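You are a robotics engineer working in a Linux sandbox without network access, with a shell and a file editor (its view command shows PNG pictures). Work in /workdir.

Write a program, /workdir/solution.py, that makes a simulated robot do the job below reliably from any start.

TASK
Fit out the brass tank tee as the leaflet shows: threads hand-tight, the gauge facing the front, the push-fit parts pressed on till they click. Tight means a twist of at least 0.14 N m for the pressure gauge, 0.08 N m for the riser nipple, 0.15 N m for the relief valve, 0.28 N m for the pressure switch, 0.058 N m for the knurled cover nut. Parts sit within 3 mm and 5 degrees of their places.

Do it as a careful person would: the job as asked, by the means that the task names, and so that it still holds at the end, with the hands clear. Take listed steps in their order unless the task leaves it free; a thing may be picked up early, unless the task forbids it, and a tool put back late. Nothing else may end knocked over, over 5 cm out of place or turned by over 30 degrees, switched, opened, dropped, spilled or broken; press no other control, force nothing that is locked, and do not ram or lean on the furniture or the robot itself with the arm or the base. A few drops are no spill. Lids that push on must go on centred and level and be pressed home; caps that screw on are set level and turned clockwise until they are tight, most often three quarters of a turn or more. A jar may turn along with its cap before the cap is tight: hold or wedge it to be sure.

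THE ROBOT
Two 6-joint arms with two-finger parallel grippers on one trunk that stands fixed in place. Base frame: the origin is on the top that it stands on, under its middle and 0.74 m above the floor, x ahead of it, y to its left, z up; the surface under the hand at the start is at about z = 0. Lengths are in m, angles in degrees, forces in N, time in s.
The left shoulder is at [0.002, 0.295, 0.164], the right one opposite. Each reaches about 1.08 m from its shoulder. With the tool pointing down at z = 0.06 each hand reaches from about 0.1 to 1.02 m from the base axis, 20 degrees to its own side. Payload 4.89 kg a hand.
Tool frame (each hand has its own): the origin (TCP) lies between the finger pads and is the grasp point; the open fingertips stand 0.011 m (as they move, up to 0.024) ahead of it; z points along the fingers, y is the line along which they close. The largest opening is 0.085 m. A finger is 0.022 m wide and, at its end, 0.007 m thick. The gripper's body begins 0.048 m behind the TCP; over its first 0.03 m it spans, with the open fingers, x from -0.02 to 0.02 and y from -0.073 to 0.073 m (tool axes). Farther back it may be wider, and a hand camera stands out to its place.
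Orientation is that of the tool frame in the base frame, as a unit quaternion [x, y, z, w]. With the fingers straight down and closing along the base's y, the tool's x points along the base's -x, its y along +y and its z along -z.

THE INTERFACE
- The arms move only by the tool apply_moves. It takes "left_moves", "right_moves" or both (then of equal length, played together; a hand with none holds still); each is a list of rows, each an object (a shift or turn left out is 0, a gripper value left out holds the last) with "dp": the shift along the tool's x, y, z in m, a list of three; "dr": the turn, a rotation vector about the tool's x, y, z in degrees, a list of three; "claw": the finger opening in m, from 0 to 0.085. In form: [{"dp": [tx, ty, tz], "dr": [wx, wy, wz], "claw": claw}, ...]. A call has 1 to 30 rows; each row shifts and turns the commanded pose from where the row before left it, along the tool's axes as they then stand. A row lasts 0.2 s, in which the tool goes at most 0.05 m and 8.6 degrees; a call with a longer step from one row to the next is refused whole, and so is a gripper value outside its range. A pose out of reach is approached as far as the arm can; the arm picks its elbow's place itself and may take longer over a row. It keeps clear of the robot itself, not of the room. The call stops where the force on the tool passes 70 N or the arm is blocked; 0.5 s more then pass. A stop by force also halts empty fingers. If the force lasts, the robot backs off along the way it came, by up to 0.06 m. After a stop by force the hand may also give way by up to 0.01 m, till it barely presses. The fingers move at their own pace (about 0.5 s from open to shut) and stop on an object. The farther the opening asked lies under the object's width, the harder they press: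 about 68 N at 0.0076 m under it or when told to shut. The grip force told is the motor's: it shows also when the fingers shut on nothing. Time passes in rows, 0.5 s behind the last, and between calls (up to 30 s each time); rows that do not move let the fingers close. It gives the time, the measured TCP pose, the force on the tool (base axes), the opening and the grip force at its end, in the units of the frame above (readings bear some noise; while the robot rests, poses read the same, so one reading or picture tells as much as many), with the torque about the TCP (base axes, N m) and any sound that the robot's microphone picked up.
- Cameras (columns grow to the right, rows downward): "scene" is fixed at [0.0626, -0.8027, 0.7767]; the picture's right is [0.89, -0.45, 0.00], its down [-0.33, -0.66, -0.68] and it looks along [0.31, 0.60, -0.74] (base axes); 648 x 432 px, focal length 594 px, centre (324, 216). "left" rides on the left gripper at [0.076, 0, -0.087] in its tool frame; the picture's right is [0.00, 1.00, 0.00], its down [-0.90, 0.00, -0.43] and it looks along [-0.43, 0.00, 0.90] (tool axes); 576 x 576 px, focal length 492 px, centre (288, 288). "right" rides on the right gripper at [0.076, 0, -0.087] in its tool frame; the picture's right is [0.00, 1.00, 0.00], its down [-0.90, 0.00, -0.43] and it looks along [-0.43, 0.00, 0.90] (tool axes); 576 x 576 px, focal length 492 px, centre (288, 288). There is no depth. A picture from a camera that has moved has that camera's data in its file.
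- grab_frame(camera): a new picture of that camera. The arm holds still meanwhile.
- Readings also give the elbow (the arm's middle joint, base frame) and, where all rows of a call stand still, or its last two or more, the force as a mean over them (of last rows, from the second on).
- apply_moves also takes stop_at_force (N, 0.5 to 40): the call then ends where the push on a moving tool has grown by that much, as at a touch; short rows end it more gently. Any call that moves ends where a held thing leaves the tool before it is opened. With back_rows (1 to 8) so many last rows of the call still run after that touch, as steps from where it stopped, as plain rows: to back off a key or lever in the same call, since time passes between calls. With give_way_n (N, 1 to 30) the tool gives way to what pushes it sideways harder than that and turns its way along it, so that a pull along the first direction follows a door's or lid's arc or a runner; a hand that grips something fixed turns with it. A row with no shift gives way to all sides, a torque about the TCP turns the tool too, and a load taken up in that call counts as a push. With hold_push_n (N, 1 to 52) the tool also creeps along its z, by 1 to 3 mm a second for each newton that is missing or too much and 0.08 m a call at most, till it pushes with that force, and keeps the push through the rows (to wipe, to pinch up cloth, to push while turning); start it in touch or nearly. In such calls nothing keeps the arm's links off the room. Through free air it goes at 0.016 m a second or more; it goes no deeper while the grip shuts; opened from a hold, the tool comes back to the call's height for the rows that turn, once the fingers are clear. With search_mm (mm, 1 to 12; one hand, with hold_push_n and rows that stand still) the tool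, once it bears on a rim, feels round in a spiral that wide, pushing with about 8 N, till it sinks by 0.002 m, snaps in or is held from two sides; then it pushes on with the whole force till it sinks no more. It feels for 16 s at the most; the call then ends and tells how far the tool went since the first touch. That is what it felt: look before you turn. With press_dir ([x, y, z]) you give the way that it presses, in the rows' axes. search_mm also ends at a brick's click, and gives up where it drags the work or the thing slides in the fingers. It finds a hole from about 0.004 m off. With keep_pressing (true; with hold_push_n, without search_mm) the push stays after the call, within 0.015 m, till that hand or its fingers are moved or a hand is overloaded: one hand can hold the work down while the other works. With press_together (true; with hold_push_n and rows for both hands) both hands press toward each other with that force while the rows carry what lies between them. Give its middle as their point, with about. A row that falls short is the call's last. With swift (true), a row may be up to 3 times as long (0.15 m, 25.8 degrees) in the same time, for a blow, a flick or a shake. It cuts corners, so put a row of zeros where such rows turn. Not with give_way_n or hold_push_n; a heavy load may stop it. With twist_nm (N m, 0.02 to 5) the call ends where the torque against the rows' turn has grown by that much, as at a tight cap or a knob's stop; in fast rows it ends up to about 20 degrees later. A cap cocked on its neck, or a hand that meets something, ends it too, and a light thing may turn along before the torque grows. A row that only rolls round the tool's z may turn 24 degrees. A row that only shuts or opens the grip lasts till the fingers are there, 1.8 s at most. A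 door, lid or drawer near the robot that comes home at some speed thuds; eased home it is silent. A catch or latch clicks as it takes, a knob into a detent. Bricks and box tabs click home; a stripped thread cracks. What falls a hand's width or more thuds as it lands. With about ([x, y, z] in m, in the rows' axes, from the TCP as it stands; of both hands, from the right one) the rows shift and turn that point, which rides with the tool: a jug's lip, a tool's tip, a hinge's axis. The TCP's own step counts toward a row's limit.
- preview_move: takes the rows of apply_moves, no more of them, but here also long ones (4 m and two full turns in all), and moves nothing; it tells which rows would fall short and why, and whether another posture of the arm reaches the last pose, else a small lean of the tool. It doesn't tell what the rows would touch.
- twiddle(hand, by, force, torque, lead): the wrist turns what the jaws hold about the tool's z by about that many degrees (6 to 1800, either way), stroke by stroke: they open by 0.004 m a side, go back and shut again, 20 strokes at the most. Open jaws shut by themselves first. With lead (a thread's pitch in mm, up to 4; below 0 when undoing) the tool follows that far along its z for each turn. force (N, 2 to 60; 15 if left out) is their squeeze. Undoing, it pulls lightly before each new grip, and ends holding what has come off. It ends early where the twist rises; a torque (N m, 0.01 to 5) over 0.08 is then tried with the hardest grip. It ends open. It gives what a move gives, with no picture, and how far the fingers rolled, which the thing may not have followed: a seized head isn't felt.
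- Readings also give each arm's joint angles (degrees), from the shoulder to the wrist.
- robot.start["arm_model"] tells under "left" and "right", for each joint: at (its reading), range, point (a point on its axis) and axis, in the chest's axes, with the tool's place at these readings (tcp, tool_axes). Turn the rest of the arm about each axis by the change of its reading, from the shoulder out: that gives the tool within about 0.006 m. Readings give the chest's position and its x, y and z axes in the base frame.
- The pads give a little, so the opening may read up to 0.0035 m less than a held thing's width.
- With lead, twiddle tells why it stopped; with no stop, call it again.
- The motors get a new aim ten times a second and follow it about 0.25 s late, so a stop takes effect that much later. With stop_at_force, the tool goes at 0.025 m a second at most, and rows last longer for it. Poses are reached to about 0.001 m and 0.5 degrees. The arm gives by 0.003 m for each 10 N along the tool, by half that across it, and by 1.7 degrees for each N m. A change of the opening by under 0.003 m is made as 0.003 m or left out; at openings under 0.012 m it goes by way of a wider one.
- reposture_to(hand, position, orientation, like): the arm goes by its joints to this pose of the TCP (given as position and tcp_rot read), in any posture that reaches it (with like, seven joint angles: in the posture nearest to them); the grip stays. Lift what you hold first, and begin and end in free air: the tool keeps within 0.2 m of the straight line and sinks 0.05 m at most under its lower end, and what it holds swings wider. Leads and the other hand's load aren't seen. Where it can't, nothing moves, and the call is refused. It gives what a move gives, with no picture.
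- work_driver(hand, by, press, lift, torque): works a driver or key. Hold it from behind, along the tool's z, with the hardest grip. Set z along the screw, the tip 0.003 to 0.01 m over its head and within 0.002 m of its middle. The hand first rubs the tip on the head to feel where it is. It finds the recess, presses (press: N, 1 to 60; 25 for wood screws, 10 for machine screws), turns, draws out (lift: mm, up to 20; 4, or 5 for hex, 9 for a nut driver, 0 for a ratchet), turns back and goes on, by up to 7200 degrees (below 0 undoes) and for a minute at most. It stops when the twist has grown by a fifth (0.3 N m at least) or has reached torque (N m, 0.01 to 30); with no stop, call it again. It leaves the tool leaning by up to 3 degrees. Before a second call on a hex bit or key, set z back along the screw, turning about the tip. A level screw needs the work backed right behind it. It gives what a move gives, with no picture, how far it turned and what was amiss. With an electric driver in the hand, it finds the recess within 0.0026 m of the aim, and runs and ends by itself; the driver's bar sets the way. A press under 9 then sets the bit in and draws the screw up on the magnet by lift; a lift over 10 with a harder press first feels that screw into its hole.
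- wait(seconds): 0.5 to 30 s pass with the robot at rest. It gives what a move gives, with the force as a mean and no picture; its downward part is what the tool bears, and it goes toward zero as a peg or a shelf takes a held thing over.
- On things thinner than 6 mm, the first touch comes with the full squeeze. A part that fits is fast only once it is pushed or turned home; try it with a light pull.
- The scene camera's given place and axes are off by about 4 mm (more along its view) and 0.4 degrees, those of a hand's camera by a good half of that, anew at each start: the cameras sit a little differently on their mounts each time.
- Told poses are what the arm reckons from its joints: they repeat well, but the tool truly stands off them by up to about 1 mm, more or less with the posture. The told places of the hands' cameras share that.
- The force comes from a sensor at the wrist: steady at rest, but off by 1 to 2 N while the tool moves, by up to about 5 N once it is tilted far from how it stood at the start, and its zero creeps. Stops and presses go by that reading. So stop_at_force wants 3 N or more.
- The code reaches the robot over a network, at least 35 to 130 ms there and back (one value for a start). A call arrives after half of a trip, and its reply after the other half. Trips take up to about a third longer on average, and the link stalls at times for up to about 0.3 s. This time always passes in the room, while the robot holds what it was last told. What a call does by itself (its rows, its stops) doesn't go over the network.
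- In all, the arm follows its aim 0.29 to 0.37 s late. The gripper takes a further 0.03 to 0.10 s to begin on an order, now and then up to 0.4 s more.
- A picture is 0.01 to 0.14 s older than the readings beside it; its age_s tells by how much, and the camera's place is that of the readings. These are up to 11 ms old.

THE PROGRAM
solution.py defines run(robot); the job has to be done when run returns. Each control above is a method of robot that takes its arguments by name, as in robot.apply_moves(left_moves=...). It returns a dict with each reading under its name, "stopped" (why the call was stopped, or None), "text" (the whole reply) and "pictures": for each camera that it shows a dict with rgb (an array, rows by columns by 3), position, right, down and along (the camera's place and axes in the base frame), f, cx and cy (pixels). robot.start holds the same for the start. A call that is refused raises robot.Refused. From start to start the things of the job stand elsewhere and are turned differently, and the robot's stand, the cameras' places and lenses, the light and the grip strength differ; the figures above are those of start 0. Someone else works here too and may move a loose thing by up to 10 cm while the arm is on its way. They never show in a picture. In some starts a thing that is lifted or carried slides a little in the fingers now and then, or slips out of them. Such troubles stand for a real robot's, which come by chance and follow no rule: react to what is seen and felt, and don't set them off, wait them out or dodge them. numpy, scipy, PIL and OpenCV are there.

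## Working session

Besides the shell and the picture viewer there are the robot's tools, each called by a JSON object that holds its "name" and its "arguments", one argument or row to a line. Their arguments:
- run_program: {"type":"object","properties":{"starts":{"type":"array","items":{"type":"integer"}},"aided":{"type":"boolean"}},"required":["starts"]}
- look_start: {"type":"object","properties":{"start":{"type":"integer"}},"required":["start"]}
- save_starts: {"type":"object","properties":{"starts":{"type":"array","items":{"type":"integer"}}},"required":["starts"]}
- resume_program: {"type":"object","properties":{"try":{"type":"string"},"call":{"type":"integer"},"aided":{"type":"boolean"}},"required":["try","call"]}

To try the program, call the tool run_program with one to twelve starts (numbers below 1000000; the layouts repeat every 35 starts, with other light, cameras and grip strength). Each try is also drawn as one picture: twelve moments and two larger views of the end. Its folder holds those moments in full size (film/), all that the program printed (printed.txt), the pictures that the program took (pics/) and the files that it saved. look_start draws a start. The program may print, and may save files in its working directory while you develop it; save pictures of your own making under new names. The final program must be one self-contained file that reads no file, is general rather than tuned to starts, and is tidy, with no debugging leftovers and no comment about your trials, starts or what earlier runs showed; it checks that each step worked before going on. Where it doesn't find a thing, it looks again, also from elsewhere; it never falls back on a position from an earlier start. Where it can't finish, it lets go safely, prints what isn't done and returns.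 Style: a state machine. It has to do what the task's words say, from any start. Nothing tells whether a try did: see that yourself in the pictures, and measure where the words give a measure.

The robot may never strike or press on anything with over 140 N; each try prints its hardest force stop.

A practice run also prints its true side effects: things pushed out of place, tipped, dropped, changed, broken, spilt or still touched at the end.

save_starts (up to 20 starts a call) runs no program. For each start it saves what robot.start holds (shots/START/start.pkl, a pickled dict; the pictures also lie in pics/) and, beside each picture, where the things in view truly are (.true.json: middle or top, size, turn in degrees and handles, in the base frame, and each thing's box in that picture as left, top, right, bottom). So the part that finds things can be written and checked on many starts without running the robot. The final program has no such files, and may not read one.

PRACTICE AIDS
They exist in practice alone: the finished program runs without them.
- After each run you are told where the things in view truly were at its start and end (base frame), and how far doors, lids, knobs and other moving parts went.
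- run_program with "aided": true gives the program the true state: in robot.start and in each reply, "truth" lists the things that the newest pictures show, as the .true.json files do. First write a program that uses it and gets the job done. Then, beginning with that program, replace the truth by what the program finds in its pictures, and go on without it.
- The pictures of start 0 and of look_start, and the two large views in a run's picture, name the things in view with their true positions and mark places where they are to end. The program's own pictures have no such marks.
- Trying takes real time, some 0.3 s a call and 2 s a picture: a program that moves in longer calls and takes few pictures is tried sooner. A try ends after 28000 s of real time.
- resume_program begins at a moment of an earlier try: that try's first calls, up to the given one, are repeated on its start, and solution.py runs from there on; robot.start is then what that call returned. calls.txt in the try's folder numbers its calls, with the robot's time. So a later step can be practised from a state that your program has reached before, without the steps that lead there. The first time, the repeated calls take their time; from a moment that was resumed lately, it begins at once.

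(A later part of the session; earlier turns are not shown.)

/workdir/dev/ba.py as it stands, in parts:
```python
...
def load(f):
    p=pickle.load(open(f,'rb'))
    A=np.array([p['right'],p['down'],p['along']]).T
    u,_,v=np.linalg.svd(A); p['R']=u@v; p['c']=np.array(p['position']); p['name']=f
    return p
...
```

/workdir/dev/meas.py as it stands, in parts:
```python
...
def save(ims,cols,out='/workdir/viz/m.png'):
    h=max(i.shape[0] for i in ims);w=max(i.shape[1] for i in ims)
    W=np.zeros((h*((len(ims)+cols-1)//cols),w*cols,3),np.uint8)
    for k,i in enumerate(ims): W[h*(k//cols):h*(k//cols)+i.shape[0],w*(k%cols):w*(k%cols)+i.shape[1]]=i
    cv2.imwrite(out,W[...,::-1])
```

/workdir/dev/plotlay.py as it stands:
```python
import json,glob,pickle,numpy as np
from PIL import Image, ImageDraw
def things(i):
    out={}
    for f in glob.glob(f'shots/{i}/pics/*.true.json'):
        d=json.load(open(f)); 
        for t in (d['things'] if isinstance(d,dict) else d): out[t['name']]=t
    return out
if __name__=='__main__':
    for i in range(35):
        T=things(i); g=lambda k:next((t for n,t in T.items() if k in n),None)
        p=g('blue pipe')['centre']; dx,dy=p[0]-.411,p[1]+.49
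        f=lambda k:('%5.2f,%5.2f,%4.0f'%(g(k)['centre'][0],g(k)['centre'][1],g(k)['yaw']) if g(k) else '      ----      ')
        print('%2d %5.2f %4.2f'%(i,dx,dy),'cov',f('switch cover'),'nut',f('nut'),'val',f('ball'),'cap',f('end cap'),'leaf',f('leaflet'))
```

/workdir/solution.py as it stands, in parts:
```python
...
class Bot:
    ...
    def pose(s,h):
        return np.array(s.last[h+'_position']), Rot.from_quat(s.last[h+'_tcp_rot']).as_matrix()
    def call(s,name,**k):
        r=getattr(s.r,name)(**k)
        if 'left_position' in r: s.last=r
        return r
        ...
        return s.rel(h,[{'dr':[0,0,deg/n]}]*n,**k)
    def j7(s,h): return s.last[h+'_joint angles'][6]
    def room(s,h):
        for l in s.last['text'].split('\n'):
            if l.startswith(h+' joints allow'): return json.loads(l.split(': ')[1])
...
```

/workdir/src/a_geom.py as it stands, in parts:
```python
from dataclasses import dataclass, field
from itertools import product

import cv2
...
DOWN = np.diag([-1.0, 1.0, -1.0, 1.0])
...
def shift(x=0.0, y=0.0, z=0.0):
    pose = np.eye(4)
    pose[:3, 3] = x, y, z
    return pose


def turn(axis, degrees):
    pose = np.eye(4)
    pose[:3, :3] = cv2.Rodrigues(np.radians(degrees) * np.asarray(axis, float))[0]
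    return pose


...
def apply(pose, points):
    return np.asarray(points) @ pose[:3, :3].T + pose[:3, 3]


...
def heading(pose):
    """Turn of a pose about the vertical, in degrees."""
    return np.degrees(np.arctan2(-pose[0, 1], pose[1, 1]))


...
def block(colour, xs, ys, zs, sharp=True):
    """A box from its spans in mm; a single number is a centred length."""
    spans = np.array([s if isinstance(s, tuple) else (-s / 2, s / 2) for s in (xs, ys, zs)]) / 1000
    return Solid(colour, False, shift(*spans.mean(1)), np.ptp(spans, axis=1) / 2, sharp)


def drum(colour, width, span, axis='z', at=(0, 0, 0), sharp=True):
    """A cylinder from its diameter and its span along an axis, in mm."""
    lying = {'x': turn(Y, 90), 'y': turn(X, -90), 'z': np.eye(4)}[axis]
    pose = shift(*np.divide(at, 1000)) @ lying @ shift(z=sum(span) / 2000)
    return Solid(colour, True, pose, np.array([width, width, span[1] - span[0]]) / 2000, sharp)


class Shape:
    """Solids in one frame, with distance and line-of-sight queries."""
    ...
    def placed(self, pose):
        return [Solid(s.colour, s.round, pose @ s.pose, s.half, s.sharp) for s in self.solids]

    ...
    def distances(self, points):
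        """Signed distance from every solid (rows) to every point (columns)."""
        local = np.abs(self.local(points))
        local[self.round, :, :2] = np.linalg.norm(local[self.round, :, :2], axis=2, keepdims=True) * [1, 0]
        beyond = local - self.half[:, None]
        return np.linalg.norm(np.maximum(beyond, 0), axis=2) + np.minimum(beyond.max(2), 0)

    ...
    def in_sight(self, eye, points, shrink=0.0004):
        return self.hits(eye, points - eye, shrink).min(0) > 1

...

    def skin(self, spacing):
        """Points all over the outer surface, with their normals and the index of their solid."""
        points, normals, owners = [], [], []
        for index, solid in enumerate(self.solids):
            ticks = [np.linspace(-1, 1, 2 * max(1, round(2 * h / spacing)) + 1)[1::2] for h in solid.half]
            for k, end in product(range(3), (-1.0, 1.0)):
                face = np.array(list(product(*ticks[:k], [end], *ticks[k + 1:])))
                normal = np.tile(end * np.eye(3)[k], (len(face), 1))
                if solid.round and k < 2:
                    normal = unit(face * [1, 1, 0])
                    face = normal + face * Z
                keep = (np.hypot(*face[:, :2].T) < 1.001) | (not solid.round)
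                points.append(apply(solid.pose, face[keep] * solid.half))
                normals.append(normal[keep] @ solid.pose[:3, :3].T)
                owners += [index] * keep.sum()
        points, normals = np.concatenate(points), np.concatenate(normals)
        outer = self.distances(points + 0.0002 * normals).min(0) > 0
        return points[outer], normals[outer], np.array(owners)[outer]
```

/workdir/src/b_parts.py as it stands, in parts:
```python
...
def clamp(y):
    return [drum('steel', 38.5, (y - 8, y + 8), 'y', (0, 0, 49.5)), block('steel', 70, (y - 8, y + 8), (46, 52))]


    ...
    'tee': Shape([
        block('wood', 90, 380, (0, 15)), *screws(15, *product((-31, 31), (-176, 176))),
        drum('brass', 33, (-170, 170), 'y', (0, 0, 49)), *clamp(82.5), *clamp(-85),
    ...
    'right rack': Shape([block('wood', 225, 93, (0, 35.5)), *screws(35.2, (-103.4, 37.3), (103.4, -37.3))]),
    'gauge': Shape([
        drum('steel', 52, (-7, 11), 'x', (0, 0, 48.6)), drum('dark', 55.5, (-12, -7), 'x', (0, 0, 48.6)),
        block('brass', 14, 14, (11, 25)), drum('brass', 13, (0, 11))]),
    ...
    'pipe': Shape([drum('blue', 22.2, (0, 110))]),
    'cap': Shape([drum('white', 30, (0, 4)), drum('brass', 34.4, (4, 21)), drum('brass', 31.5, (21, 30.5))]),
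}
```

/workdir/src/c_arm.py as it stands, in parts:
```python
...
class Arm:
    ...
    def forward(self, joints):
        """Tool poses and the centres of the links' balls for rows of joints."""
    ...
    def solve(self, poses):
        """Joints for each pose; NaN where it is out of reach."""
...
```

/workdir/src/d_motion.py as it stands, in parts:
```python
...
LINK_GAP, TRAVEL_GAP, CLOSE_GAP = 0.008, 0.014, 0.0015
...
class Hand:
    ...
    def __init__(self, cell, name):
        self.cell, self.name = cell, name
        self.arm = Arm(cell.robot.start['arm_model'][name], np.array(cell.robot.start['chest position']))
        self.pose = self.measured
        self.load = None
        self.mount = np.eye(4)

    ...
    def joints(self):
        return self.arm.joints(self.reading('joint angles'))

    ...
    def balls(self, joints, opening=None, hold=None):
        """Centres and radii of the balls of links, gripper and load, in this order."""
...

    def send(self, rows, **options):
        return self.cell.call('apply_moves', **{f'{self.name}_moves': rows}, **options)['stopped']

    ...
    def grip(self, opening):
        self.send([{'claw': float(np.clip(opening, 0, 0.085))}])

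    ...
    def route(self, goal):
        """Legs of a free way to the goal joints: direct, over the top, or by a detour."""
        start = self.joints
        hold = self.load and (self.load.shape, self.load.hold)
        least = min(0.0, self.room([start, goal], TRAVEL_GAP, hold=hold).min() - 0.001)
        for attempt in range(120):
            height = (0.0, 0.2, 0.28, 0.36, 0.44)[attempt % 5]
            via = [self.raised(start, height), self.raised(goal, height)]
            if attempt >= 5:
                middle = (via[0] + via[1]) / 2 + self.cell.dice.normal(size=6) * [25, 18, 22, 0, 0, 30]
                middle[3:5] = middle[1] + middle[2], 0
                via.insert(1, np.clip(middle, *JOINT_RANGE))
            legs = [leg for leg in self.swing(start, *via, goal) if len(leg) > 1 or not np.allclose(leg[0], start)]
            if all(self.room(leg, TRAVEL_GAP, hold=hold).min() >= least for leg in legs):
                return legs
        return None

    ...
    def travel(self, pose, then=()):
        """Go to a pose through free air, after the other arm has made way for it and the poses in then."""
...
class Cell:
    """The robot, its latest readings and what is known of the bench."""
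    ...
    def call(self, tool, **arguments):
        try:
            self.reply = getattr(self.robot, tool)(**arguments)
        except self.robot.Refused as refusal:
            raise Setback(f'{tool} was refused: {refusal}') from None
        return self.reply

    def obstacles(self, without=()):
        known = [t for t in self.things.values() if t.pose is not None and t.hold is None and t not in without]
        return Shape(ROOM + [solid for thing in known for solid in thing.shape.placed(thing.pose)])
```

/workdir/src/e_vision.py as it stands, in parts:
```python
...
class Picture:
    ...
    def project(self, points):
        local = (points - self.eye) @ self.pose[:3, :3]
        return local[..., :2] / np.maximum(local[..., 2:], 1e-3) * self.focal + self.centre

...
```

```bash
cd /workdir; python3 - <<'E'
s=open('/workdir/src/b_parts.py').read()
s=s.replace("(-31, 31), (-176, 176)","(-30, 30), (-175, 175)").replace("block('steel', 70, (y - 8","block('steel', 67, (y - 8")
s=s.replace("drum('brass', 31.5, (21, 30.5))","drum('brass', 31, (21, 30))").replace("drum('steel', 52, (-7","drum('steel', 52.6, (-7")
s=s.replace("""    'gauge': Shape([""","""    'leaflet': Shape([
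        *Shape([block('white', (0, 3), 420, (0, 297))]).placed(shift(-0.0965) @ turn(Y, 27)),
        block('grey', (-25, 96), 400, (0, 130), sharp=False)]),
    'gauge': Shape([""")
open('/workdir/src/b_parts.py','w').write(s)
s=open('/workdir/src/a_geom.py').read()
s=s.replace("from dataclasses import dataclass, field\n","from dataclasses import dataclass\nfrom functools import cache\n").replace("    def skin(self","    @cache\n    def skin(self")
open('/workdir/src/a_geom.py','w').write(s)
E
cat > dev/aid.py <<'E'

import pickle, time
np.set_printoptions(precision=4, suppress=True, linewidth=160)
LOG = open('log.txt', 'w')
TRUE = {'gauge':'pressure gauge','nipple':'riser nipple','relief':'relief valve','switch':'pressure switch','cover':'switch cover','nut':'knurled cover nut',
        'valve':'push-fit ball valve','pipe':'blue pipe stub','cap':'push-fit end cap','leaflet':'leaflet'}
KNOWN = {}
def say(*a):
    LOG.write(' '.join(str(x) for x in a) + '\n'); LOG.flush()
def learn(reply):
    for t in reply.get('truth') or []:
        for k, n in TRUE.items():
            if t['name'] == n: KNOWN[k] = t
def tr(k):
    t = KNOWN.get(k); return f"{t['centre']} y{t['yaw']:.0f} t{t['tilt']} {t['foot_top_z']}" if t else ''
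def info(hand, tag, k=None):
    r = hand.cell.reply; learn(r); h = hand.name
    extra = [l for l in r['text'].split('\n') if not l.startswith(('t:', 'left', 'right', 'chest', 'truth')) and l != r['stopped']]
    say(tag, f"t={r['t']} p={r[h+'_position']} yaw={heading(hand.measured):.1f} F={r[h+'_ft_force']} M={r[h+'_moment']} w={r[h+'_grip_width']} |", tr(k), '|', (r['stopped'] or '').split('hand): ')[-1][:60], extra or '')
def station(cell):
    learn(cell.reply); T = cell.things
    c = KNOWN['pipe']['centre']; o = shift(round((c[0] - .411) / .05) * .05, round((c[1] + .49) / .05) * .05)
    for k, p in {'tee': (.317, -.2, 0), 'left rack': (.3468, .09, 0), 'right rack': (.347, -.49, 0), 'gauge': (.2668, .09, .029), 'nipple': (.3468, .09, .006),
                 'relief': (.4268, .09, .029), 'switch': (.2968, -.49, .02), 'pipe': (.4115, -.49, .006)}.items(): T[k].pose = o @ shift(*p)
    loose(cell)
def true_pose(k, t):
    x, y, z = t['centre']; P = shift(x, y) @ turn(Z, t['yaw'] + 90)
    if k == 'valve' and t['tilt'] > 45:
        return shift(x, y, .0172) @ turn(Z, t['yaw'] - 90) @ shift(y=-.0085) @ turn(X, 12) @ turn(Y, -90) @ turn(Z, -90) @ shift(z=-.041)
    return P
def loose(cell):
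    learn(cell.reply)
    for k in ('cover', 'nut', 'valve', 'cap', 'leaflet'):
        if k in KNOWN: cell.things[k].pose = true_pose(k, KNOWN[k])
SHOTS = []
def shot(hand, tag):
    cell = hand.cell; r = cell.call('grab_frame', camera=hand.name); learn(r)
    SHOTS.append(dict(tag=tag, hand=hand.name, pic=r['pictures'][hand.name], reply={k: v for k, v in r.items() if k != 'pictures'}))
def dump(cell):
    pickle.dump(dict(start=cell.robot.start, shots=SHOTS, known=KNOWN), open('shots.pkl', 'wb'))
def view(cell, target, distance, hands=None, yaws=range(0, 360, 30), tilts=(0, -20, 20), without=()):
    best = None; target = np.array(target, float); obst = cell.obstacles(without)
    for hand in hands or cell.hands:
        for yaw, tilt in product(yaws, tilts):
            R = turn(Z, yaw) @ DOWN @ turn(Y, tilt); C = R @ CAMERA_MOUNT
            pose = shift(*(target - distance * C[:3, 2] - C[:3, 3])) @ R
            q = hand.arm.solve(pose)
            if hand.room(q, TRAVEL_GAP, alone=True)[0] < 0: continue
            eye = (pose @ CAMERA_MOUNT)[:3, 3]
            if not obst.in_sight(eye, target[None] + 0.005 * Z)[0]: continue
            cost = np.abs(q[0] - hand.joints) @ [1, .5, .5, .3, .3, .2] + 2 * abs(tilt - tilts[0]) + 300 * np.linalg.norm(target - hand.arm.foot)
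            if best is None or cost < best[0]: best = cost, hand, pose
    if best is None: say('no view', target); return None
    best[1].travel(best[2]); return best[1]
E
cat > dev/g1.py <<'E'
def run(robot):
    cell = Cell(robot); station(cell); L, R = cell.hands; t0 = time.time()
    for hand in cell.hands: hand.grip(0.085)
    for x, y in [(.45, .45), (.15, .4), (.15, .1), (.42, .1), (.42, -.25), (.15, -.2), (.15, -.55), (.45, -.58)]:
        h = view(cell, (x, y, 0), 0.52, tilts=(15, 0, -15))
        if h: shot(h, 'survey')
    loose(cell); say('survey', cell.reply['t'], time.time() - t0)
    for k in ('cover', 'nut', 'valve', 'cap', 'switch', 'pipe', 'gauge', 'nipple', 'relief'):
        T = cell.things[k]
        if T.pose is None: say('unseen', k); continue
        c = apply(T.pose, T.shape.skin(0.012)[0].mean(0))
        h = view(cell, c, 0.22, without=[T]) or view(cell, c, 0.3, without=[T], tilts=(0, -20, -35))
        if h: shot(h, k)
    for hand, y in ((L, .04), (R, -.045)):
        for yaw in (0, 90, 180, 270):
            if view(cell, apply(cell.things['tee'].pose, [0, y, .078]), 0.22, [hand], [yaw], (0, -10, 10)): shot(hand, 'tee')
    say('end', cell.reply['t'], time.time() - t0); dump(cell)
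E
cat > mk.sh <<'E'
#!/bin/bash
cd /workdir; cat src/[a-e]_*.py dev/aid.py "$@" > solution.py; python3 -m py_compile solution.py
E
chmod +x mk.sh; ./mk.sh dev/g1.py
```

```text
(no output)
```

{"name": "run_program", "arguments": {
  "starts": [5,28],
  "aided": true
}}

```text
start 5: the program crashed; ended at 8 s after 5 calls; force stops 0; side effects: none; picture: runs/014_start5/film.png
truly, at the start (base frame, m): switch cover middle [0.504, -0.587, 0.026], turned 156.0 degrees; pressure gauge middle [0.216, 0.09, 0.067], turned -90.0 degrees; relief valve middle [0.373, 0.09, 0.067], turned -90.0 degrees; riser nipple middle [0.296, 0.09, 0.057], turned -90.0 degrees; pressure switch middle [0.246, -0.49, 0.064], turned -90.0 degrees; knurled cover nut middle [0.038, -0.538, 0.008], turned -178.0 degrees; push-fit ball valve middle [0.111, -0.007, 0.019], turned -155.0 degrees; blue pipe stub middle [0.361, -0.49, 0.061], turned -90.0 degrees; push-fit end cap middle [0.34, 0.173, 0.016], turned 136.0 degrees; leaflet middle [0.499, -0.219, 0.133], turned -99.0 degrees
truly, at the end (base frame, m): switch cover middle [0.504, -0.587, 0.026], turned 156.0 degrees; pressure gauge middle [0.216, 0.09, 0.067], turned -90.0 degrees; relief valve middle [0.373, 0.09, 0.067], turned -90.0 degrees; pressure switch middle [0.246, -0.49, 0.064], turned -90.0 degrees; knurled cover nut middle [0.038, -0.538, 0.008], turned -178.0 degrees; push-fit ball valve middle [0.111, -0.007, 0.019], turned -155.0 degrees; blue pipe stub middle [0.361, -0.49, 0.061], turned -90.0 degrees; leaflet middle [0.499, -0.219, 0.133], turned -99.0 degrees
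Traceback (most recent call last):
  File "solution.py", line 626, in run
    h = view(cell, (x, y, 0), 0.52, tilts=(15, 0, -15))
  File "solution.py", line 615, in view
    if hand.room(q, TRAVEL_GAP, alone=True)[0] < 0: continue
       ~~~~~~~~~^^^^^^^^^^^^^^^^^^^^^^^^^^^
  File "solution.py", line 381, in room
    centres, radii = self.balls(joints[valid], opening, hold)
                     ~~~~~~~~~~^^^^^^^^^^^^^^^^^^^^^^^^^^^^^^
  File "solution.py", line 365, in balls
    tool = gripper_balls(self.opening if opening is None else opening)
                         ^^^^^^^^^^^^
  File "solution.py", line 357, in opening
    return min(self.reading('grip_width'), 0.085)
               ~~~~~~~~~~~~^^^^^^^^^^^^^^
  File "solution.py", line 343, in reading
    return self.cell.reply[f'{self.name}_{key}']
           ~~~~~~~~~~~~~~~^^^^^^^^^^^^^^^^^^^^^^
KeyError: 'left_grip_width'

start 28: the program crashed; ended at 6 s after 5 calls; force stops 0; side effects: none; picture: runs/014_start28/film.png
truly, at the start (base frame, m): switch cover middle [0.002, -0.28, 0.026], turned 166.0 degrees; pressure gauge middle [0.217, 0.19, 0.067], turned -90.0 degrees; relief valve middle [0.373, 0.19, 0.067], turned -90.0 degrees; riser nipple middle [0.296, 0.19, 0.057], turned -90.0 degrees; push-fit ball valve middle [0.334, 0.28, 0.019], turned -11.0 degrees; blue pipe stub middle [0.361, -0.39, 0.061], turned -90.0 degrees; push-fit end cap middle [0.383, 0.288, 0.016], turned 10.0 degrees; leaflet middle [0.569, 0.012, 0.133], turned -87.0 degrees
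truly, at the end (base frame, m): switch cover middle [0.002, -0.28, 0.026], turned 166.0 degrees; pressure gauge middle [0.217, 0.19, 0.067], turned -90.0 degrees; relief valve middle [0.373, 0.19, 0.067], turned -90.0 degrees; riser nipple middle [0.296, 0.19, 0.057], turned -90.0 degrees; push-fit ball valve middle [0.334, 0.28, 0.019], turned -11.0 degrees; blue pipe stub middle [0.361, -0.39, 0.061], turned -90.0 degrees; push-fit end cap middle [0.383, 0.288, 0.016], turned 10.0 degrees
Traceback (most recent call last):
  File "solution.py", line 626, in run
    h = view(cell, (x, y, 0), 0.52, tilts=(15, 0, -15))
  File "solution.py", line 615, in view
    if hand.room(q, TRAVEL_GAP, alone=True)[0] < 0: continue
       ~~~~~~~~~^^^^^^^^^^^^^^^^^^^^^^^^^^^
  File "solution.py", line 381, in room
    centres, radii = self.balls(joints[valid], opening, hold)
                     ~~~~~~~~~~^^^^^^^^^^^^^^^^^^^^^^^^^^^^^^
  File "solution.py", line 365, in balls
    tool = gripper_balls(self.opening if opening is None else opening)
                         ^^^^^^^^^^^^
  File "solution.py", line 357, in opening
    return min(self.reading('grip_width'), 0.085)
               ~~~~~~~~~~~~^^^^^^^^^^^^^^
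  File "solution.py", line 343, in reading
    return self.cell.reply[f'{self.name}_{key}']
           ~~~~~~~~~~~~~~~^^^^^^^^^^^^^^^^^^^^^^
KeyError: 'left_grip_width'
```

```bash
cd /workdir; python3 - <<'E'
s=open('/workdir/src/d_motion.py').read()
s=s.replace("self.reply = getattr(self.robot, tool)(**arguments)","self.reply = {**self.reply, **getattr(self.robot, tool)(**arguments)}")
open('/workdir/src/d_motion.py','w').write(s)
s=open('/workdir/dev/aid.py').read()
s=s.replace("reply={k: v for k, v in r.items() if k != 'pictures'}","reply={k: v for k, v in r.items() if k not in ('pictures', 'arm_model')}")
open('/workdir/dev/aid.py','w').write(s)
E
./mk.sh dev/g1.py
```

```text
(no output)
```

{"name": "run_program", "arguments": {
  "starts": [5],
  "aided": true
}}

```text
start 5: the program crashed; ended at 40 s after 23 calls; force stops 0; side effects: none; picture: runs/015_start5/film.png
truly, at the start (base frame, m): switch cover middle [0.504, -0.587, 0.026], turned 156.0 degrees; pressure gauge middle [0.216, 0.09, 0.067], turned -90.0 degrees; relief valve middle [0.373, 0.09, 0.067], turned -90.0 degrees; riser nipple middle [0.296, 0.09, 0.057], turned -90.0 degrees; pressure switch middle [0.246, -0.49, 0.064], turned -90.0 degrees; knurled cover nut middle [0.038, -0.538, 0.008], turned -178.0 degrees; push-fit ball valve middle [0.111, -0.007, 0.019], turned -155.0 degrees; blue pipe stub middle [0.361, -0.49, 0.061], turned -90.0 degrees; push-fit end cap middle [0.34, 0.173, 0.016], turned 136.0 degrees; leaflet middle [0.499, -0.219, 0.133], turned -99.0 degrees
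truly, at the end (base frame, m): switch cover middle [0.504, -0.587, 0.026], turned 156.0 degrees; pressure gauge middle [0.216, 0.09, 0.067], turned -90.0 degrees; relief valve middle [0.373, 0.09, 0.067], turned -90.0 degrees; riser nipple middle [0.296, 0.09, 0.057], turned -90.0 degrees; pressure switch middle [0.246, -0.49, 0.064], turned -90.0 degrees; knurled cover nut middle [0.038, -0.538, 0.008], turned -178.0 degrees; push-fit ball valve middle [0.111, -0.007, 0.019], turned -155.0 degrees; blue pipe stub middle [0.361, -0.49, 0.061], turned -90.0 degrees; push-fit end cap middle [0.34, 0.173, 0.016], turned 136.0 degrees; leaflet middle [0.499, -0.219, 0.133], turned -99.0 degrees
Traceback (most recent call last):
  File "solution.py", line 633, in run
    h = view(cell, c, 0.22, without=[T]) or view(cell, c, 0.3, without=[T], tilts=(0, -20, -35))
        ~~~~^^^^^^^^^^^^^^^^^^^^^^^^^^^^
  File "solution.py", line 621, in view
    best[1].travel(best[2]); return best[1]
    ~~~~~~~~~~~~~~^^^^^^^^^
  File "solution.py", line 488, in travel
    raise Setback(f'no free way for the {self.name} arm')
<run_path>.Setback: no free way for the right arm
```

```bash
cd /workdir; python3 - <<'E'
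s=open('/workdir/src/d_motion.py').read()
s=s.replace('''    def send(self, rows''','''    def can_pan(self, joints):
        """Whether the shoulder housing clears everything on the way round to these joints."""
        links = self.arm.forward(np.linspace(self.joints, joints, 30))[1][:, self.arm.link == 1]
        spare = self.cell.obstacles().distances(links.reshape(-1, 3)).min(0).reshape(30, -1).min(1)
        return spare.min() >= min(Arm.LINKS[1][0] + LINK_GAP, spare[0] - 0.001)

    def send(self, rows''')
open('/workdir/src/d_motion.py','w').write(s)
s=open('/workdir/dev/aid.py').read()
s=s.replace("if hand.room(q, TRAVEL_GAP, alone=True)[0] < 0: continue","if hand.room(q, TRAVEL_GAP, alone=True)[0] < 0 or not hand.can_pan(q[0]): continue")
open('/workdir/dev/aid.py','w').write(s)
E
cat > dev/fake.py <<'E'
"""Kinematic stand-in for the robot: tests the planner offline."""
import sys,pickle,json,glob,os,time,traceback,numpy as np
sys.path.insert(0,'/workdir/dev')
import plotlay
from scipy.spatial.transform import Rotation
class Fake:
    class Refused(Exception): pass
    def __init__(s,i,G):
        s.G=G; s.start=pickle.load(open(f'/workdir/shots/{i}/start.pkl','rb')); cwd=os.getcwd(); os.chdir('/workdir'); T=plotlay.things(i); os.chdir(cwd)
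        f=f'/workdir/dev/layouts.json'
        if os.path.exists(f): T={**json.load(open(f)).get(str(i),{}),**T}
        s.start['truth']=list(T.values()); s.r=dict(s.start); s.n=0
        s.A={h:G['Arm'](s.start['arm_model'][h],np.array(s.start['chest position'])) for h in('left','right')}
        s.P={h:s.A[h].forward(s.A[h].joints(s.r[h+'_joint angles']))[0][0] for h in s.A}
    def apply_moves(s,**k):
        G=s.G; s.n+=1
        for h in s.A:
            rows=k.get(h+'_moves') or []
            assert len(rows)<=30
            for r in rows:
                dp,dr=np.array(r.get('dp',[0,0,0.])),np.array(r.get('dr',[0,0,0.]))
                if np.linalg.norm(dp)>.05 or np.linalg.norm(dr)>(24 if np.abs(dr[:2]).max()<1e-6 and np.abs(dp).max()<1e-6 else 8.6): raise s.Refused(f'long row {dp} {dr}')
                s.P[h]=s.P[h]@G['shift'](*dp)@G['turn'](dr,1); s.r['t']=round(s.r['t']+.2,1)
                if 'claw' in r: s.r[h+'_grip_width']=r['claw']
            old=G['JOINT_RANGE'].copy(); G['JOINT_RANGE'][0]-=4; G['JOINT_RANGE'][1]+=4
            q=s.A[h].solve(s.P[h])[0]; G['JOINT_RANGE'][:]=old; assert not np.isnan(q).any(),'unreachable'
            sd=s.A[h].side; s.r[h+'_joint angles']=[sd*q[0],q[1],0,q[2],q[3],90-sd*q[4],sd*q[5]]
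            s.r[h+'_position']=s.P[h][:3,3].round(4).tolist(); s.r[h+'_tcp_rot']=Rotation.from_matrix(s.P[h][:3,:3]).as_quat().tolist()
        s.r['t']=round(s.r['t']+.5,1); s.r['stopped']=None; return dict(s.r)
    def grab_frame(s,camera): return {'pictures':{camera:{}},'truth':s.start['truth']}
if __name__=='__main__':
    os.makedirs('/tmp/fk',exist_ok=True); os.chdir('/tmp/fk')
    for i in map(int,sys.argv[1:]):
        G={'__name__':'sol'}; import types; m=types.ModuleType('sol'); sys.modules['sol']=m; G=m.__dict__
        exec(compile(open('/workdir/solution.py').read(),'/workdir/solution.py','exec'),G); G['dump']=lambda c:0
        t=time.time(); r=Fake(i,G)
        try: G['run'](r); res='ok'
        except Exception as e: res=traceback.format_exc()[-300:] if not isinstance(e,G['Setback']) else repr(e)
        print(i,res,r.n,r.r['t'],round(time.time()-t,1),'|',open('log.txt').read().replace('\n','; ')[:300])
E
./mk.sh dev/g1.py; python3 dev/fake.py 5 28 0 2 12 14 20 25 30
```

```text
5 ok 55 115.5 6.2 | no view [0.42 0.1  0.  ]; no view [ 0.42 -0.25  0.  ]; survey 31.6 1.4880223274230957; no view [ 0.038 -0.538  0.008]; end 115.5 6.1726202964782715; 
28 ok 56 121.0 3.6 | survey 38.2 1.4636640548706055; unseen nut; end 121.0 3.6148576736450195; 
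0 ok 52 110.6 3.3 | no view [0.42 0.1  0.  ]; survey 33.8 1.4213991165161133; unseen cap; end 110.6 3.336529016494751; 
2 ok 54 111.2 3.4 | survey 35.8 1.4434537887573242; unseen cover; end 111.2 3.446260452270508; 
12 ok 56 115.4 3.8 | survey 36.8 1.4884586334228516; end 115.4 3.7969002723693848; 
14 ok 61 131.1 6.0 | no view [0.42 0.1  0.  ]; survey 36.1 1.436150312423706; end 131.1 6.009088039398193; 
20 ok 54 113.0 2.9 | survey 38.7 1.2627527713775635; unseen valve; unseen cap; end 113.0 2.8517262935638428; 
25 ok 56 115.4 3.5 | survey 35.0 1.4255847930908203; end 115.4 3.537839889526367; 
30 Setback('no free way for the left arm') 23 48.5 3.0 | survey 38.4 1.3521873950958252; unseen nut; 
```

```bash
cd /workdir; python3 - <<'E'
s=open('/workdir/dev/aid.py').read()
s=s.replace("best = None; target","best = []; target").replace("if best is None or cost < best[0]: best = cost, hand, pose","best.append((cost, hand, pose))")
s=s.replace("""    if best is None: say('no view', target); return None
    best[1].travel(best[2]); return best[1]""","""    for cost, hand, pose in sorted(best, key=lambda b: b[0])[:12]:
        try: hand.travel(pose); return hand
        except Setback as e: say('setback', e, hand.joints, hand.arm.solve(pose))
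    say('no view', target)""").replace("target[None] + 0.005 * Z","target[None] + (0.005 if target[2] else 0.11) * Z")
open('/workdir/dev/aid.py','w').write(s)
E
./mk.sh dev/g1.py; python3 dev/fake.py 30
```

```text
30 ok 56 118.2 6.7 | survey 38.4 1.3925082683563232; unseen nut; setback no free way for the left arm [ -78.3121  -25.4104  142.1146  116.7042   -0.     -138.3121] [[ -28.2102    4.845   118.9472  123.7922    0.     -148.2102]]; setback no free way for the left arm [ -78.3121  -25.4104  142.1146  116.7042   -0.     -138
```

{"name": "run_program", "arguments": {
  "starts": [5,28,37,41,47,55,95,134,171,109],
  "aided": true
}}

```text
start 5: the program ran to its end; ended at 144 s after 84 calls; force stops 0; side effects: none; picture: runs/016_start5/film.png
truly, at the start (base frame, m): switch cover middle [0.504, -0.587, 0.026], turned 156.0 degrees; pressure gauge middle [0.216, 0.09, 0.067], turned -90.0 degrees; relief valve middle [0.373, 0.09, 0.067], turned -90.0 degrees; riser nipple middle [0.296, 0.09, 0.057], turned -90.0 degrees; pressure switch middle [0.246, -0.49, 0.064], turned -90.0 degrees; knurled cover nut middle [0.038, -0.538, 0.008], turned -178.0 degrees; push-fit ball valve middle [0.111, -0.007, 0.019], turned -155.0 degrees; blue pipe stub middle [0.361, -0.49, 0.061], turned -90.0 degrees; push-fit end cap middle [0.34, 0.173, 0.016], turned 136.0 degrees; leaflet middle [0.499, -0.219, 0.133], turned -99.0 degrees
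truly, at the end (base frame, m): switch cover middle [0.504, -0.587, 0.026], turned 156.0 degrees; pressure switch middle [0.246, -0.49, 0.064], turned -90.0 degrees; knurled cover nut middle [0.038, -0.538, 0.008], turned -178.0 degrees; blue pipe stub middle [0.361, -0.49, 0.061], turned -90.0 degrees; leaflet middle [0.499, -0.219, 0.133], turned -99.0 degrees

start 28: the program ran to its end; ended at 138 s after 82 calls; force stops 0; side effects: none; picture: runs/016_start28/film.png
truly, at the start (base frame, m): switch cover middle [0.002, -0.28, 0.026], turned 166.0 degrees; pressure gauge middle [0.217, 0.19, 0.067], turned -90.0 degrees; relief valve middle [0.373, 0.19, 0.067], turned -90.0 degrees; riser nipple middle [0.296, 0.19, 0.057], turned -90.0 degrees; push-fit ball valve middle [0.334, 0.28, 0.019], turned -11.0 degrees; blue pipe stub middle [0.361, -0.39, 0.061], turned -90.0 degrees; push-fit end cap middle [0.383, 0.288, 0.016], turned 10.0 degrees; leaflet middle [0.569, 0.012, 0.133], turned -87.0 degrees
truly, at the end (base frame, m): switch cover middle [0.002, -0.28, 0.026], turned 166.0 degrees; pressure gauge middle [0.217, 0.19, 0.067], turned -90.0 degrees; relief valve middle [0.373, 0.19, 0.067], turned -90.0 degrees; riser nipple middle [0.296, 0.19, 0.057], turned -90.0 degrees; pressure switch middle [0.246, -0.39, 0.064], turned -90.0 degrees; push-fit ball valve middle [0.334, 0.28, 0.019], turned -11.0 degrees; blue pipe stub middle [0.361, -0.39, 0.061], turned -90.0 degrees; push-fit end cap middle [0.383, 0.288, 0.016], turned 10.0 degrees; leaflet middle [0.569, 0.012, 0.133], turned -87.0 degrees

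start 37: the program ran to its end; ended at 145 s after 82 calls; force stops 0; side effects: none; picture: runs/016_start37/film.png
truly, at the start (base frame, m): switch cover middle [0.042, -0.16, 0.026], turned 55.0 degrees; pressure gauge middle [0.217, 0.19, 0.067], turned -90.0 degrees; relief valve middle [0.373, 0.19, 0.067], turned -90.0 degrees; riser nipple middle [0.296, 0.19, 0.057], turned -90.0 degrees; pressure switch middle [0.246, -0.39, 0.064], turned -90.0 degrees; knurled cover nut middle [0.34, -0.52, 0.008], turned 102.0 degrees; push-fit ball valve middle [0.121, 0.037, 0.019], turned 169.0 degrees; blue pipe stub middle [0.361, -0.39, 0.061], turned -90.0 degrees; leaflet middle [0.601, -0.069, 0.133], turned -74.0 degrees
truly, at the end (base frame, m): switch cover middle [0.042, -0.16, 0.026], turned 55.0 degrees; pressure gauge middle [0.217, 0.19, 0.067], turned -90.0 degrees; pressure switch middle [0.246, -0.39, 0.064], turned -90.0 degrees; knurled cover nut middle [0.34, -0.52, 0.008], turned 102.0 degrees; push-fit ball valve middle [0.121, 0.037, 0.019], turned 169.0 degrees; blue pipe stub middle [0.361, -0.39, 0.061], turned -90.0 degrees; leaflet middle [0.601, -0.069, 0.133], turned -74.0 degrees

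start 41: the program ran to its end; ended at 138 s after 84 calls; force stops 0; side effects: none; picture: runs/016_start41/film.png
truly, at the start (base frame, m): switch cover middle [0.207, -0.638, 0.026], turned -171.0 degrees; pressure gauge middle [0.266, 0.09, 0.067], turned -90.0 degrees; pressure switch middle [0.296, -0.49, 0.064], turned -90.0 degrees; knurled cover nut middle [0.162, -0.574, 0.008], turned -172.0 degrees; push-fit ball valve middle [0.166, 0.06, 0.019], turned -55.0 degrees; blue pipe stub middle [0.411, -0.49, 0.061], turned -90.0 degrees; push-fit end cap middle [0.343, 0.226, 0.016], turned 112.0 degrees; leaflet middle [0.563, -0.196, 0.133], turned -110.0 degrees
truly, at the end (base frame, m): switch cover middle [0.207, -0.638, 0.026], turned -171.0 degrees; riser nipple middle [0.346, 0.09, 0.057], turned -90.0 degrees; pressure switch middle [0.296, -0.49, 0.064], turned -90.0 degrees; knurled cover nut middle [0.162, -0.574, 0.008], turned -172.0 degrees; blue pipe stub middle [0.411, -0.49, 0.061], turned -90.0 degrees; leaflet middle [0.563, -0.196, 0.133], turned -110.0 degrees

start 47: the program ran to its end; ended at 135 s after 81 calls; force stops 0; side effects: none; picture: runs/016_start47/film.png
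truly, at the start (base frame, m): switch cover middle [0.544, -0.428, 0.026], turned -162.0 degrees; pressure gauge middle [0.266, 0.19, 0.067], turned -90.0 degrees; relief valve middle [0.423, 0.19, 0.067], turned -90.0 degrees; riser nipple middle [0.346, 0.19, 0.057], turned -90.0 degrees; pressure switch middle [0.296, -0.39, 0.064], turned -90.0 degrees; knurled cover nut middle [0.477, -0.299, 0.008], turned 82.0 degrees; blue pipe stub middle [0.411, -0.39, 0.061], turned -90.0 degrees; push-fit end cap middle [0.194, 0.114, 0.016], turned 170.0 degrees; leaflet middle [0.645, -0.114, 0.133], turned -77.0 degrees
truly, at the end (base frame, m): switch cover middle [0.544, -0.428, 0.026], turned -162.0 degrees; pressure gauge middle [0.266, 0.19, 0.067], turned -90.0 degrees; relief valve middle [0.423, 0.19, 0.067], turned -90.0 degrees; riser nipple middle [0.346, 0.19, 0.057], turned -90.0 degrees; pressure switch middle [0.296, -0.39, 0.064], turned -90.0 degrees; knurled cover nut middle [0.477, -0.299, 0.008], turned 82.0 degrees; push-fit ball valve middle [0.008, 0.176, 0.019], turned 175.0 degrees; blue pipe stub middle [0.411, -0.39, 0.061], turned -90.0 degrees; push-fit end cap middle [0.194, 0.114, 0.016], turned 170.0 degrees; leaflet middle [0.645, -0.114, 0.133], turned -77.0 degrees

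start 55: the program ran to its end; ended at 142 s after 85 calls; force stops 0; side effects: none; picture: runs/016_start55/film.png
truly, at the start (base frame, m): switch cover middle [0.372, -0.519, 0.026], turned 28.0 degrees; pressure gauge middle [0.216, 0.19, 0.067], turned -90.0 degrees; relief valve middle [0.373, 0.19, 0.067], turned -90.0 degrees; riser nipple middle [0.296, 0.19, 0.057], turned -90.0 degrees; pressure switch middle [0.246, -0.39, 0.064], turned -90.0 degrees; knurled cover nut middle [0.175, -0.301, 0.008], turned -82.0 degrees; blue pipe stub middle [0.361, -0.39, 0.061], turned -90.0 degrees; leaflet middle [0.565, -0.191, 0.133], turned -72.0 degrees
truly, at the end (base frame, m): switch cover middle [0.372, -0.519, 0.026], turned 28.0 degrees; pressure gauge middle [0.216, 0.19, 0.067], turned -90.0 degrees; relief valve middle [0.373, 0.19, 0.067], turned -90.0 degrees; riser nipple middle [0.296, 0.19, 0.057], turned -90.0 degrees; pressure switch middle [0.246, -0.39, 0.064], turned -90.0 degrees; knurled cover nut middle [0.175, -0.301, 0.008], turned -82.0 degrees; blue pipe stub middle [0.361, -0.39, 0.061], turned -90.0 degrees; push-fit end cap middle [0.157, 0.033, 0.016], turned -154.0 degrees; leaflet middle [0.565, -0.191, 0.133], turned -72.0 degrees

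start 95: the program ran to its end; ended at 140 s after 81 calls; force stops 0; side effects: none; picture: runs/016_start95/film.png
truly, at the start (base frame, m): switch cover middle [0.462, -0.506, 0.026], turned 7.0 degrees; pressure gauge middle [0.267, 0.24, 0.067], turned -90.0 degrees; relief valve middle [0.423, 0.24, 0.067], turned -90.0 degrees; riser nipple middle [0.346, 0.24, 0.057], turned -90.0 degrees; pressure switch middle [0.296, -0.34, 0.064], turned -90.0 degrees; push-fit ball valve middle [0.363, 0.51, 0.019], turned 75.0 degrees; blue pipe stub middle [0.411, -0.34, 0.061], turned -90.0 degrees; push-fit end cap middle [0.127, 0.173, 0.016], turned -130.0 degrees; leaflet middle [0.575, -0.041, 0.133], turned -103.0 degrees
truly, at the end (base frame, m): switch cover middle [0.462, -0.506, 0.026], turned 7.0 degrees; pressure gauge middle [0.267, 0.24, 0.067], turned -90.0 degrees; relief valve middle [0.423, 0.24, 0.067], turned -90.0 degrees; riser nipple middle [0.346, 0.24, 0.057], turned -90.0 degrees; pressure switch middle [0.296, -0.34, 0.064], turned -90.0 degrees; knurled cover nut middle [0.171, -0.406, 0.008], turned 101.0 degrees; push-fit ball valve middle [0.363, 0.51, 0.019], turned 75.0 degrees; blue pipe stub middle [0.411, -0.34, 0.061], turned -90.0 degrees; push-fit end cap middle [0.127, 0.173, 0.016], turned -130.0 degrees; leaflet middle [0.575, -0.041, 0.133], turned -103.0 degrees

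start 134: the program ran to its end; ended at 138 s after 81 calls; force stops 0; side effects: none; picture: runs/016_start134/film.png
truly, at the start (base frame, m): switch cover middle [0.414, -0.311, 0.026], turned 68.0 degrees; pressure gauge middle [0.266, 0.14, 0.067], turned -90.0 degrees; relief valve middle [0.423, 0.14, 0.067], turned -90.0 degrees; riser nipple middle [0.346, 0.14, 0.057], turned -90.0 degrees; pressure switch middle [0.296, -0.44, 0.064], turned -90.0 degrees; knurled cover nut middle [0.466, -0.587, 0.008], turned 0.0 degrees; push-fit ball valve middle [0.48, 0.003, 0.023], turned 15.0 degrees; blue pipe stub middle [0.411, -0.44, 0.061], turned -90.0 degrees; push-fit end cap middle [0.414, 0.074, 0.016], turned 81.0 degrees; leaflet middle [0.608, -0.171, 0.133], turned -87.0 degrees
truly, at the end (base frame, m): switch cover middle [0.414, -0.311, 0.026], turned 68.0 degrees; pressure gauge middle [0.266, 0.14, 0.067], turned -90.0 degrees; relief valve middle [0.423, 0.14, 0.067], turned -90.0 degrees; riser nipple middle [0.346, 0.14, 0.057], turned -90.0 degrees; pressure switch middle [0.296, -0.44, 0.064], turned -90.0 degrees; push-fit ball valve middle [0.48, 0.003, 0.023], turned 15.0 degrees; blue pipe stub middle [0.411, -0.44, 0.061], turned -90.0 degrees; push-fit end cap middle [0.414, 0.074, 0.016], turned 81.0 degrees; leaflet middle [0.608, -0.171, 0.133], turned -87.0 degrees

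start 171: the program ran to its end; ended at 140 s after 88 calls; force stops 0; side effects: none; picture: runs/016_start171/film.png
truly, at the start (base frame, m): switch cover middle [0.358, -0.576, 0.026], turned 119.0 degrees; pressure gauge middle [0.216, 0.19, 0.067], turned -90.0 degrees; relief valve middle [0.373, 0.19, 0.067], turned -90.0 degrees; riser nipple middle [0.296, 0.19, 0.057], turned -90.0 degrees; pressure switch middle [0.246, -0.39, 0.064], turned -90.0 degrees; knurled cover nut middle [0.374, -0.307, 0.008], turned 22.0 degrees; push-fit ball valve middle [0.372, 0.278, 0.019], turned -22.0 degrees; blue pipe stub middle [0.361, -0.39, 0.061], turned -90.0 degrees; leaflet middle [0.549, -0.071, 0.133], turned -82.0 degrees
truly, at the end (base frame, m): switch cover middle [0.358, -0.576, 0.026], turned 119.0 degrees; pressure gauge middle [0.216, 0.19, 0.067], turned -90.0 degrees; pressure switch middle [0.246, -0.39, 0.064], turned -90.0 degrees; knurled cover nut middle [0.374, -0.307, 0.008], turned 22.0 degrees; blue pipe stub middle [0.361, -0.39, 0.061], turned -90.0 degrees; push-fit end cap middle [0.155, -0.079, 0.016], turned 71.0 degrees; leaflet middle [0.549, -0.071, 0.133], turned -82.0 degrees

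start 109: the program ran to its end; ended at 143 s after 82 calls; force stops 0; side effects: none; picture: runs/016_start109/film.png
truly, at the start (base frame, m): switch cover middle [0.182, -0.363, 0.026], turned 130.0 degrees; pressure gauge middle [0.267, 0.14, 0.067], turned -90.0 degrees; relief valve middle [0.423, 0.14, 0.067], turned -90.0 degrees; riser nipple middle [0.346, 0.14, 0.057], turned -90.0 degrees; pressure switch middle [0.296, -0.44, 0.064], turned -90.0 degrees; knurled cover nut middle [0.309, -0.693, 0.008], turned -55.0 degrees; push-fit ball valve middle [0.141, 0.256, 0.019], turned 77.0 degrees; blue pipe stub middle [0.411, -0.44, 0.061], turned -90.0 degrees; push-fit end cap middle [0.09, -0.083, 0.016], turned 59.0 degrees; leaflet middle [0.518, -0.123, 0.133], turned -86.0 degrees
truly, at the end (base frame, m): switch cover middle [0.182, -0.363, 0.026], turned 130.0 degrees; pressure gauge middle [0.267, 0.14, 0.067], turned -90.0 degrees; relief valve middle [0.423, 0.14, 0.067], turned -90.0 degrees; riser nipple middle [0.346, 0.14, 0.057], turned -90.0 degrees; pressure switch middle [0.296, -0.44, 0.064], turned -90.0 degrees; push-fit ball valve middle [0.141, 0.256, 0.019], turned 77.0 degrees; blue pipe stub middle [0.411, -0.44, 0.061], turned -90.0 degrees; push-fit end cap middle [0.09, -0.083, 0.016], turned 59.0 degrees; leaflet middle [0.518, -0.123, 0.133], turned -86.0 degrees
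```

```bash
cd /workdir; cat > dev/off.py <<'E'
"""Offline access to gathered pictures."""
import sys,pickle,glob,types,os
m=types.ModuleType('sol'); sys.modules['sol']=m
for f in sorted(glob.glob('/workdir/src/[a-f]_*.py')): exec(compile(open(f).read(),f,'exec'),m.__dict__)
_c=os.getcwd(); os.makedirs('/tmp/fk',exist_ok=True); os.chdir('/tmp/fk'); exec(open('/workdir/dev/aid.py').read(),m.__dict__); os.chdir(_c)
globals().update({k:v for k,v in m.__dict__.items() if not k.startswith('__')})
from meas import save
STARTS=[5,28,37,41,47,55,95,134,171,109]
def load(i,run='016',known=True):
    d=pickle.load(open(f'/workdir/runs/{run}_start{i}/shots.pkl','rb'))
    cell=Cell(types.SimpleNamespace(start=d['start'])); KNOWN.clear(); KNOWN.update(d['known'])
    if known: station(cell)
    return cell,d['shots']
def at(cell,s):
    cell.reply=s['reply']; return next(h for h in cell.hands if h.name==s['hand'])
E
cat > /tmp/t.py <<'E'
import sys; sys.path.insert(0,'/workdir/dev')
from off import *
cell,shots=load(95); ims=[]
for s in shots[:8]+[x for x in shots if x['tag']=='nut']:
    h=at(cell,s); p=Picture(s['pic']); im=s['pic']['rgb'].copy()
    for hh in cell.hands:
        c,r=hh.balls(hh.joints); c=c[0]; z=(c-p.eye)@p.pose[:3,2]
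        for u,zz,rr in zip(p.project(c),z,r):
            if zz>rr*1.2: cv2.circle(im,(int(u[0]),int(u[1])),int(p.focal*rr/zz),(0,255,0),1)
    ims.append(cv2.resize(im[::-1,::-1],(400,400),interpolation=cv2.INTER_AREA))
save(ims,3)
E
python3 /tmp/t.py; cat runs/016_*/log.txt | grep -v -E "^(survey|end)" | cut -c1-150; grep -h ^end runs/016_*/log.txt | head -3
```

```text
setback the left arm did not get there: stopped in row 4 (left hand): the arm was blocked; the commanded pose is now the measured one [-22.   15.3  72
setback the left arm did not get there: stopped in row 2 (left hand): the arm was blocked; the commanded pose is now the measured one [-21.6  14.9  72
setback the left arm did not get there: stopped in row 2 (left hand): the arm was blocked; the commanded pose is now the measured one [-21.   14.3  73
setback the left arm did not get there: stopped in row 3 (left hand): the arm was blocked; the commanded pose is now the measured one [-18.3  12.1  74
setback the left arm did not get there: stopped in row 3 (left hand): the arm was blocked (hand on something outside); the commanded pose is now the m
no view [ 0.038 -0.538  0.008]
end 142.4 117.61706304550171
end 138.3 114.74566054344177
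end 140.1 115.72659111022949
```

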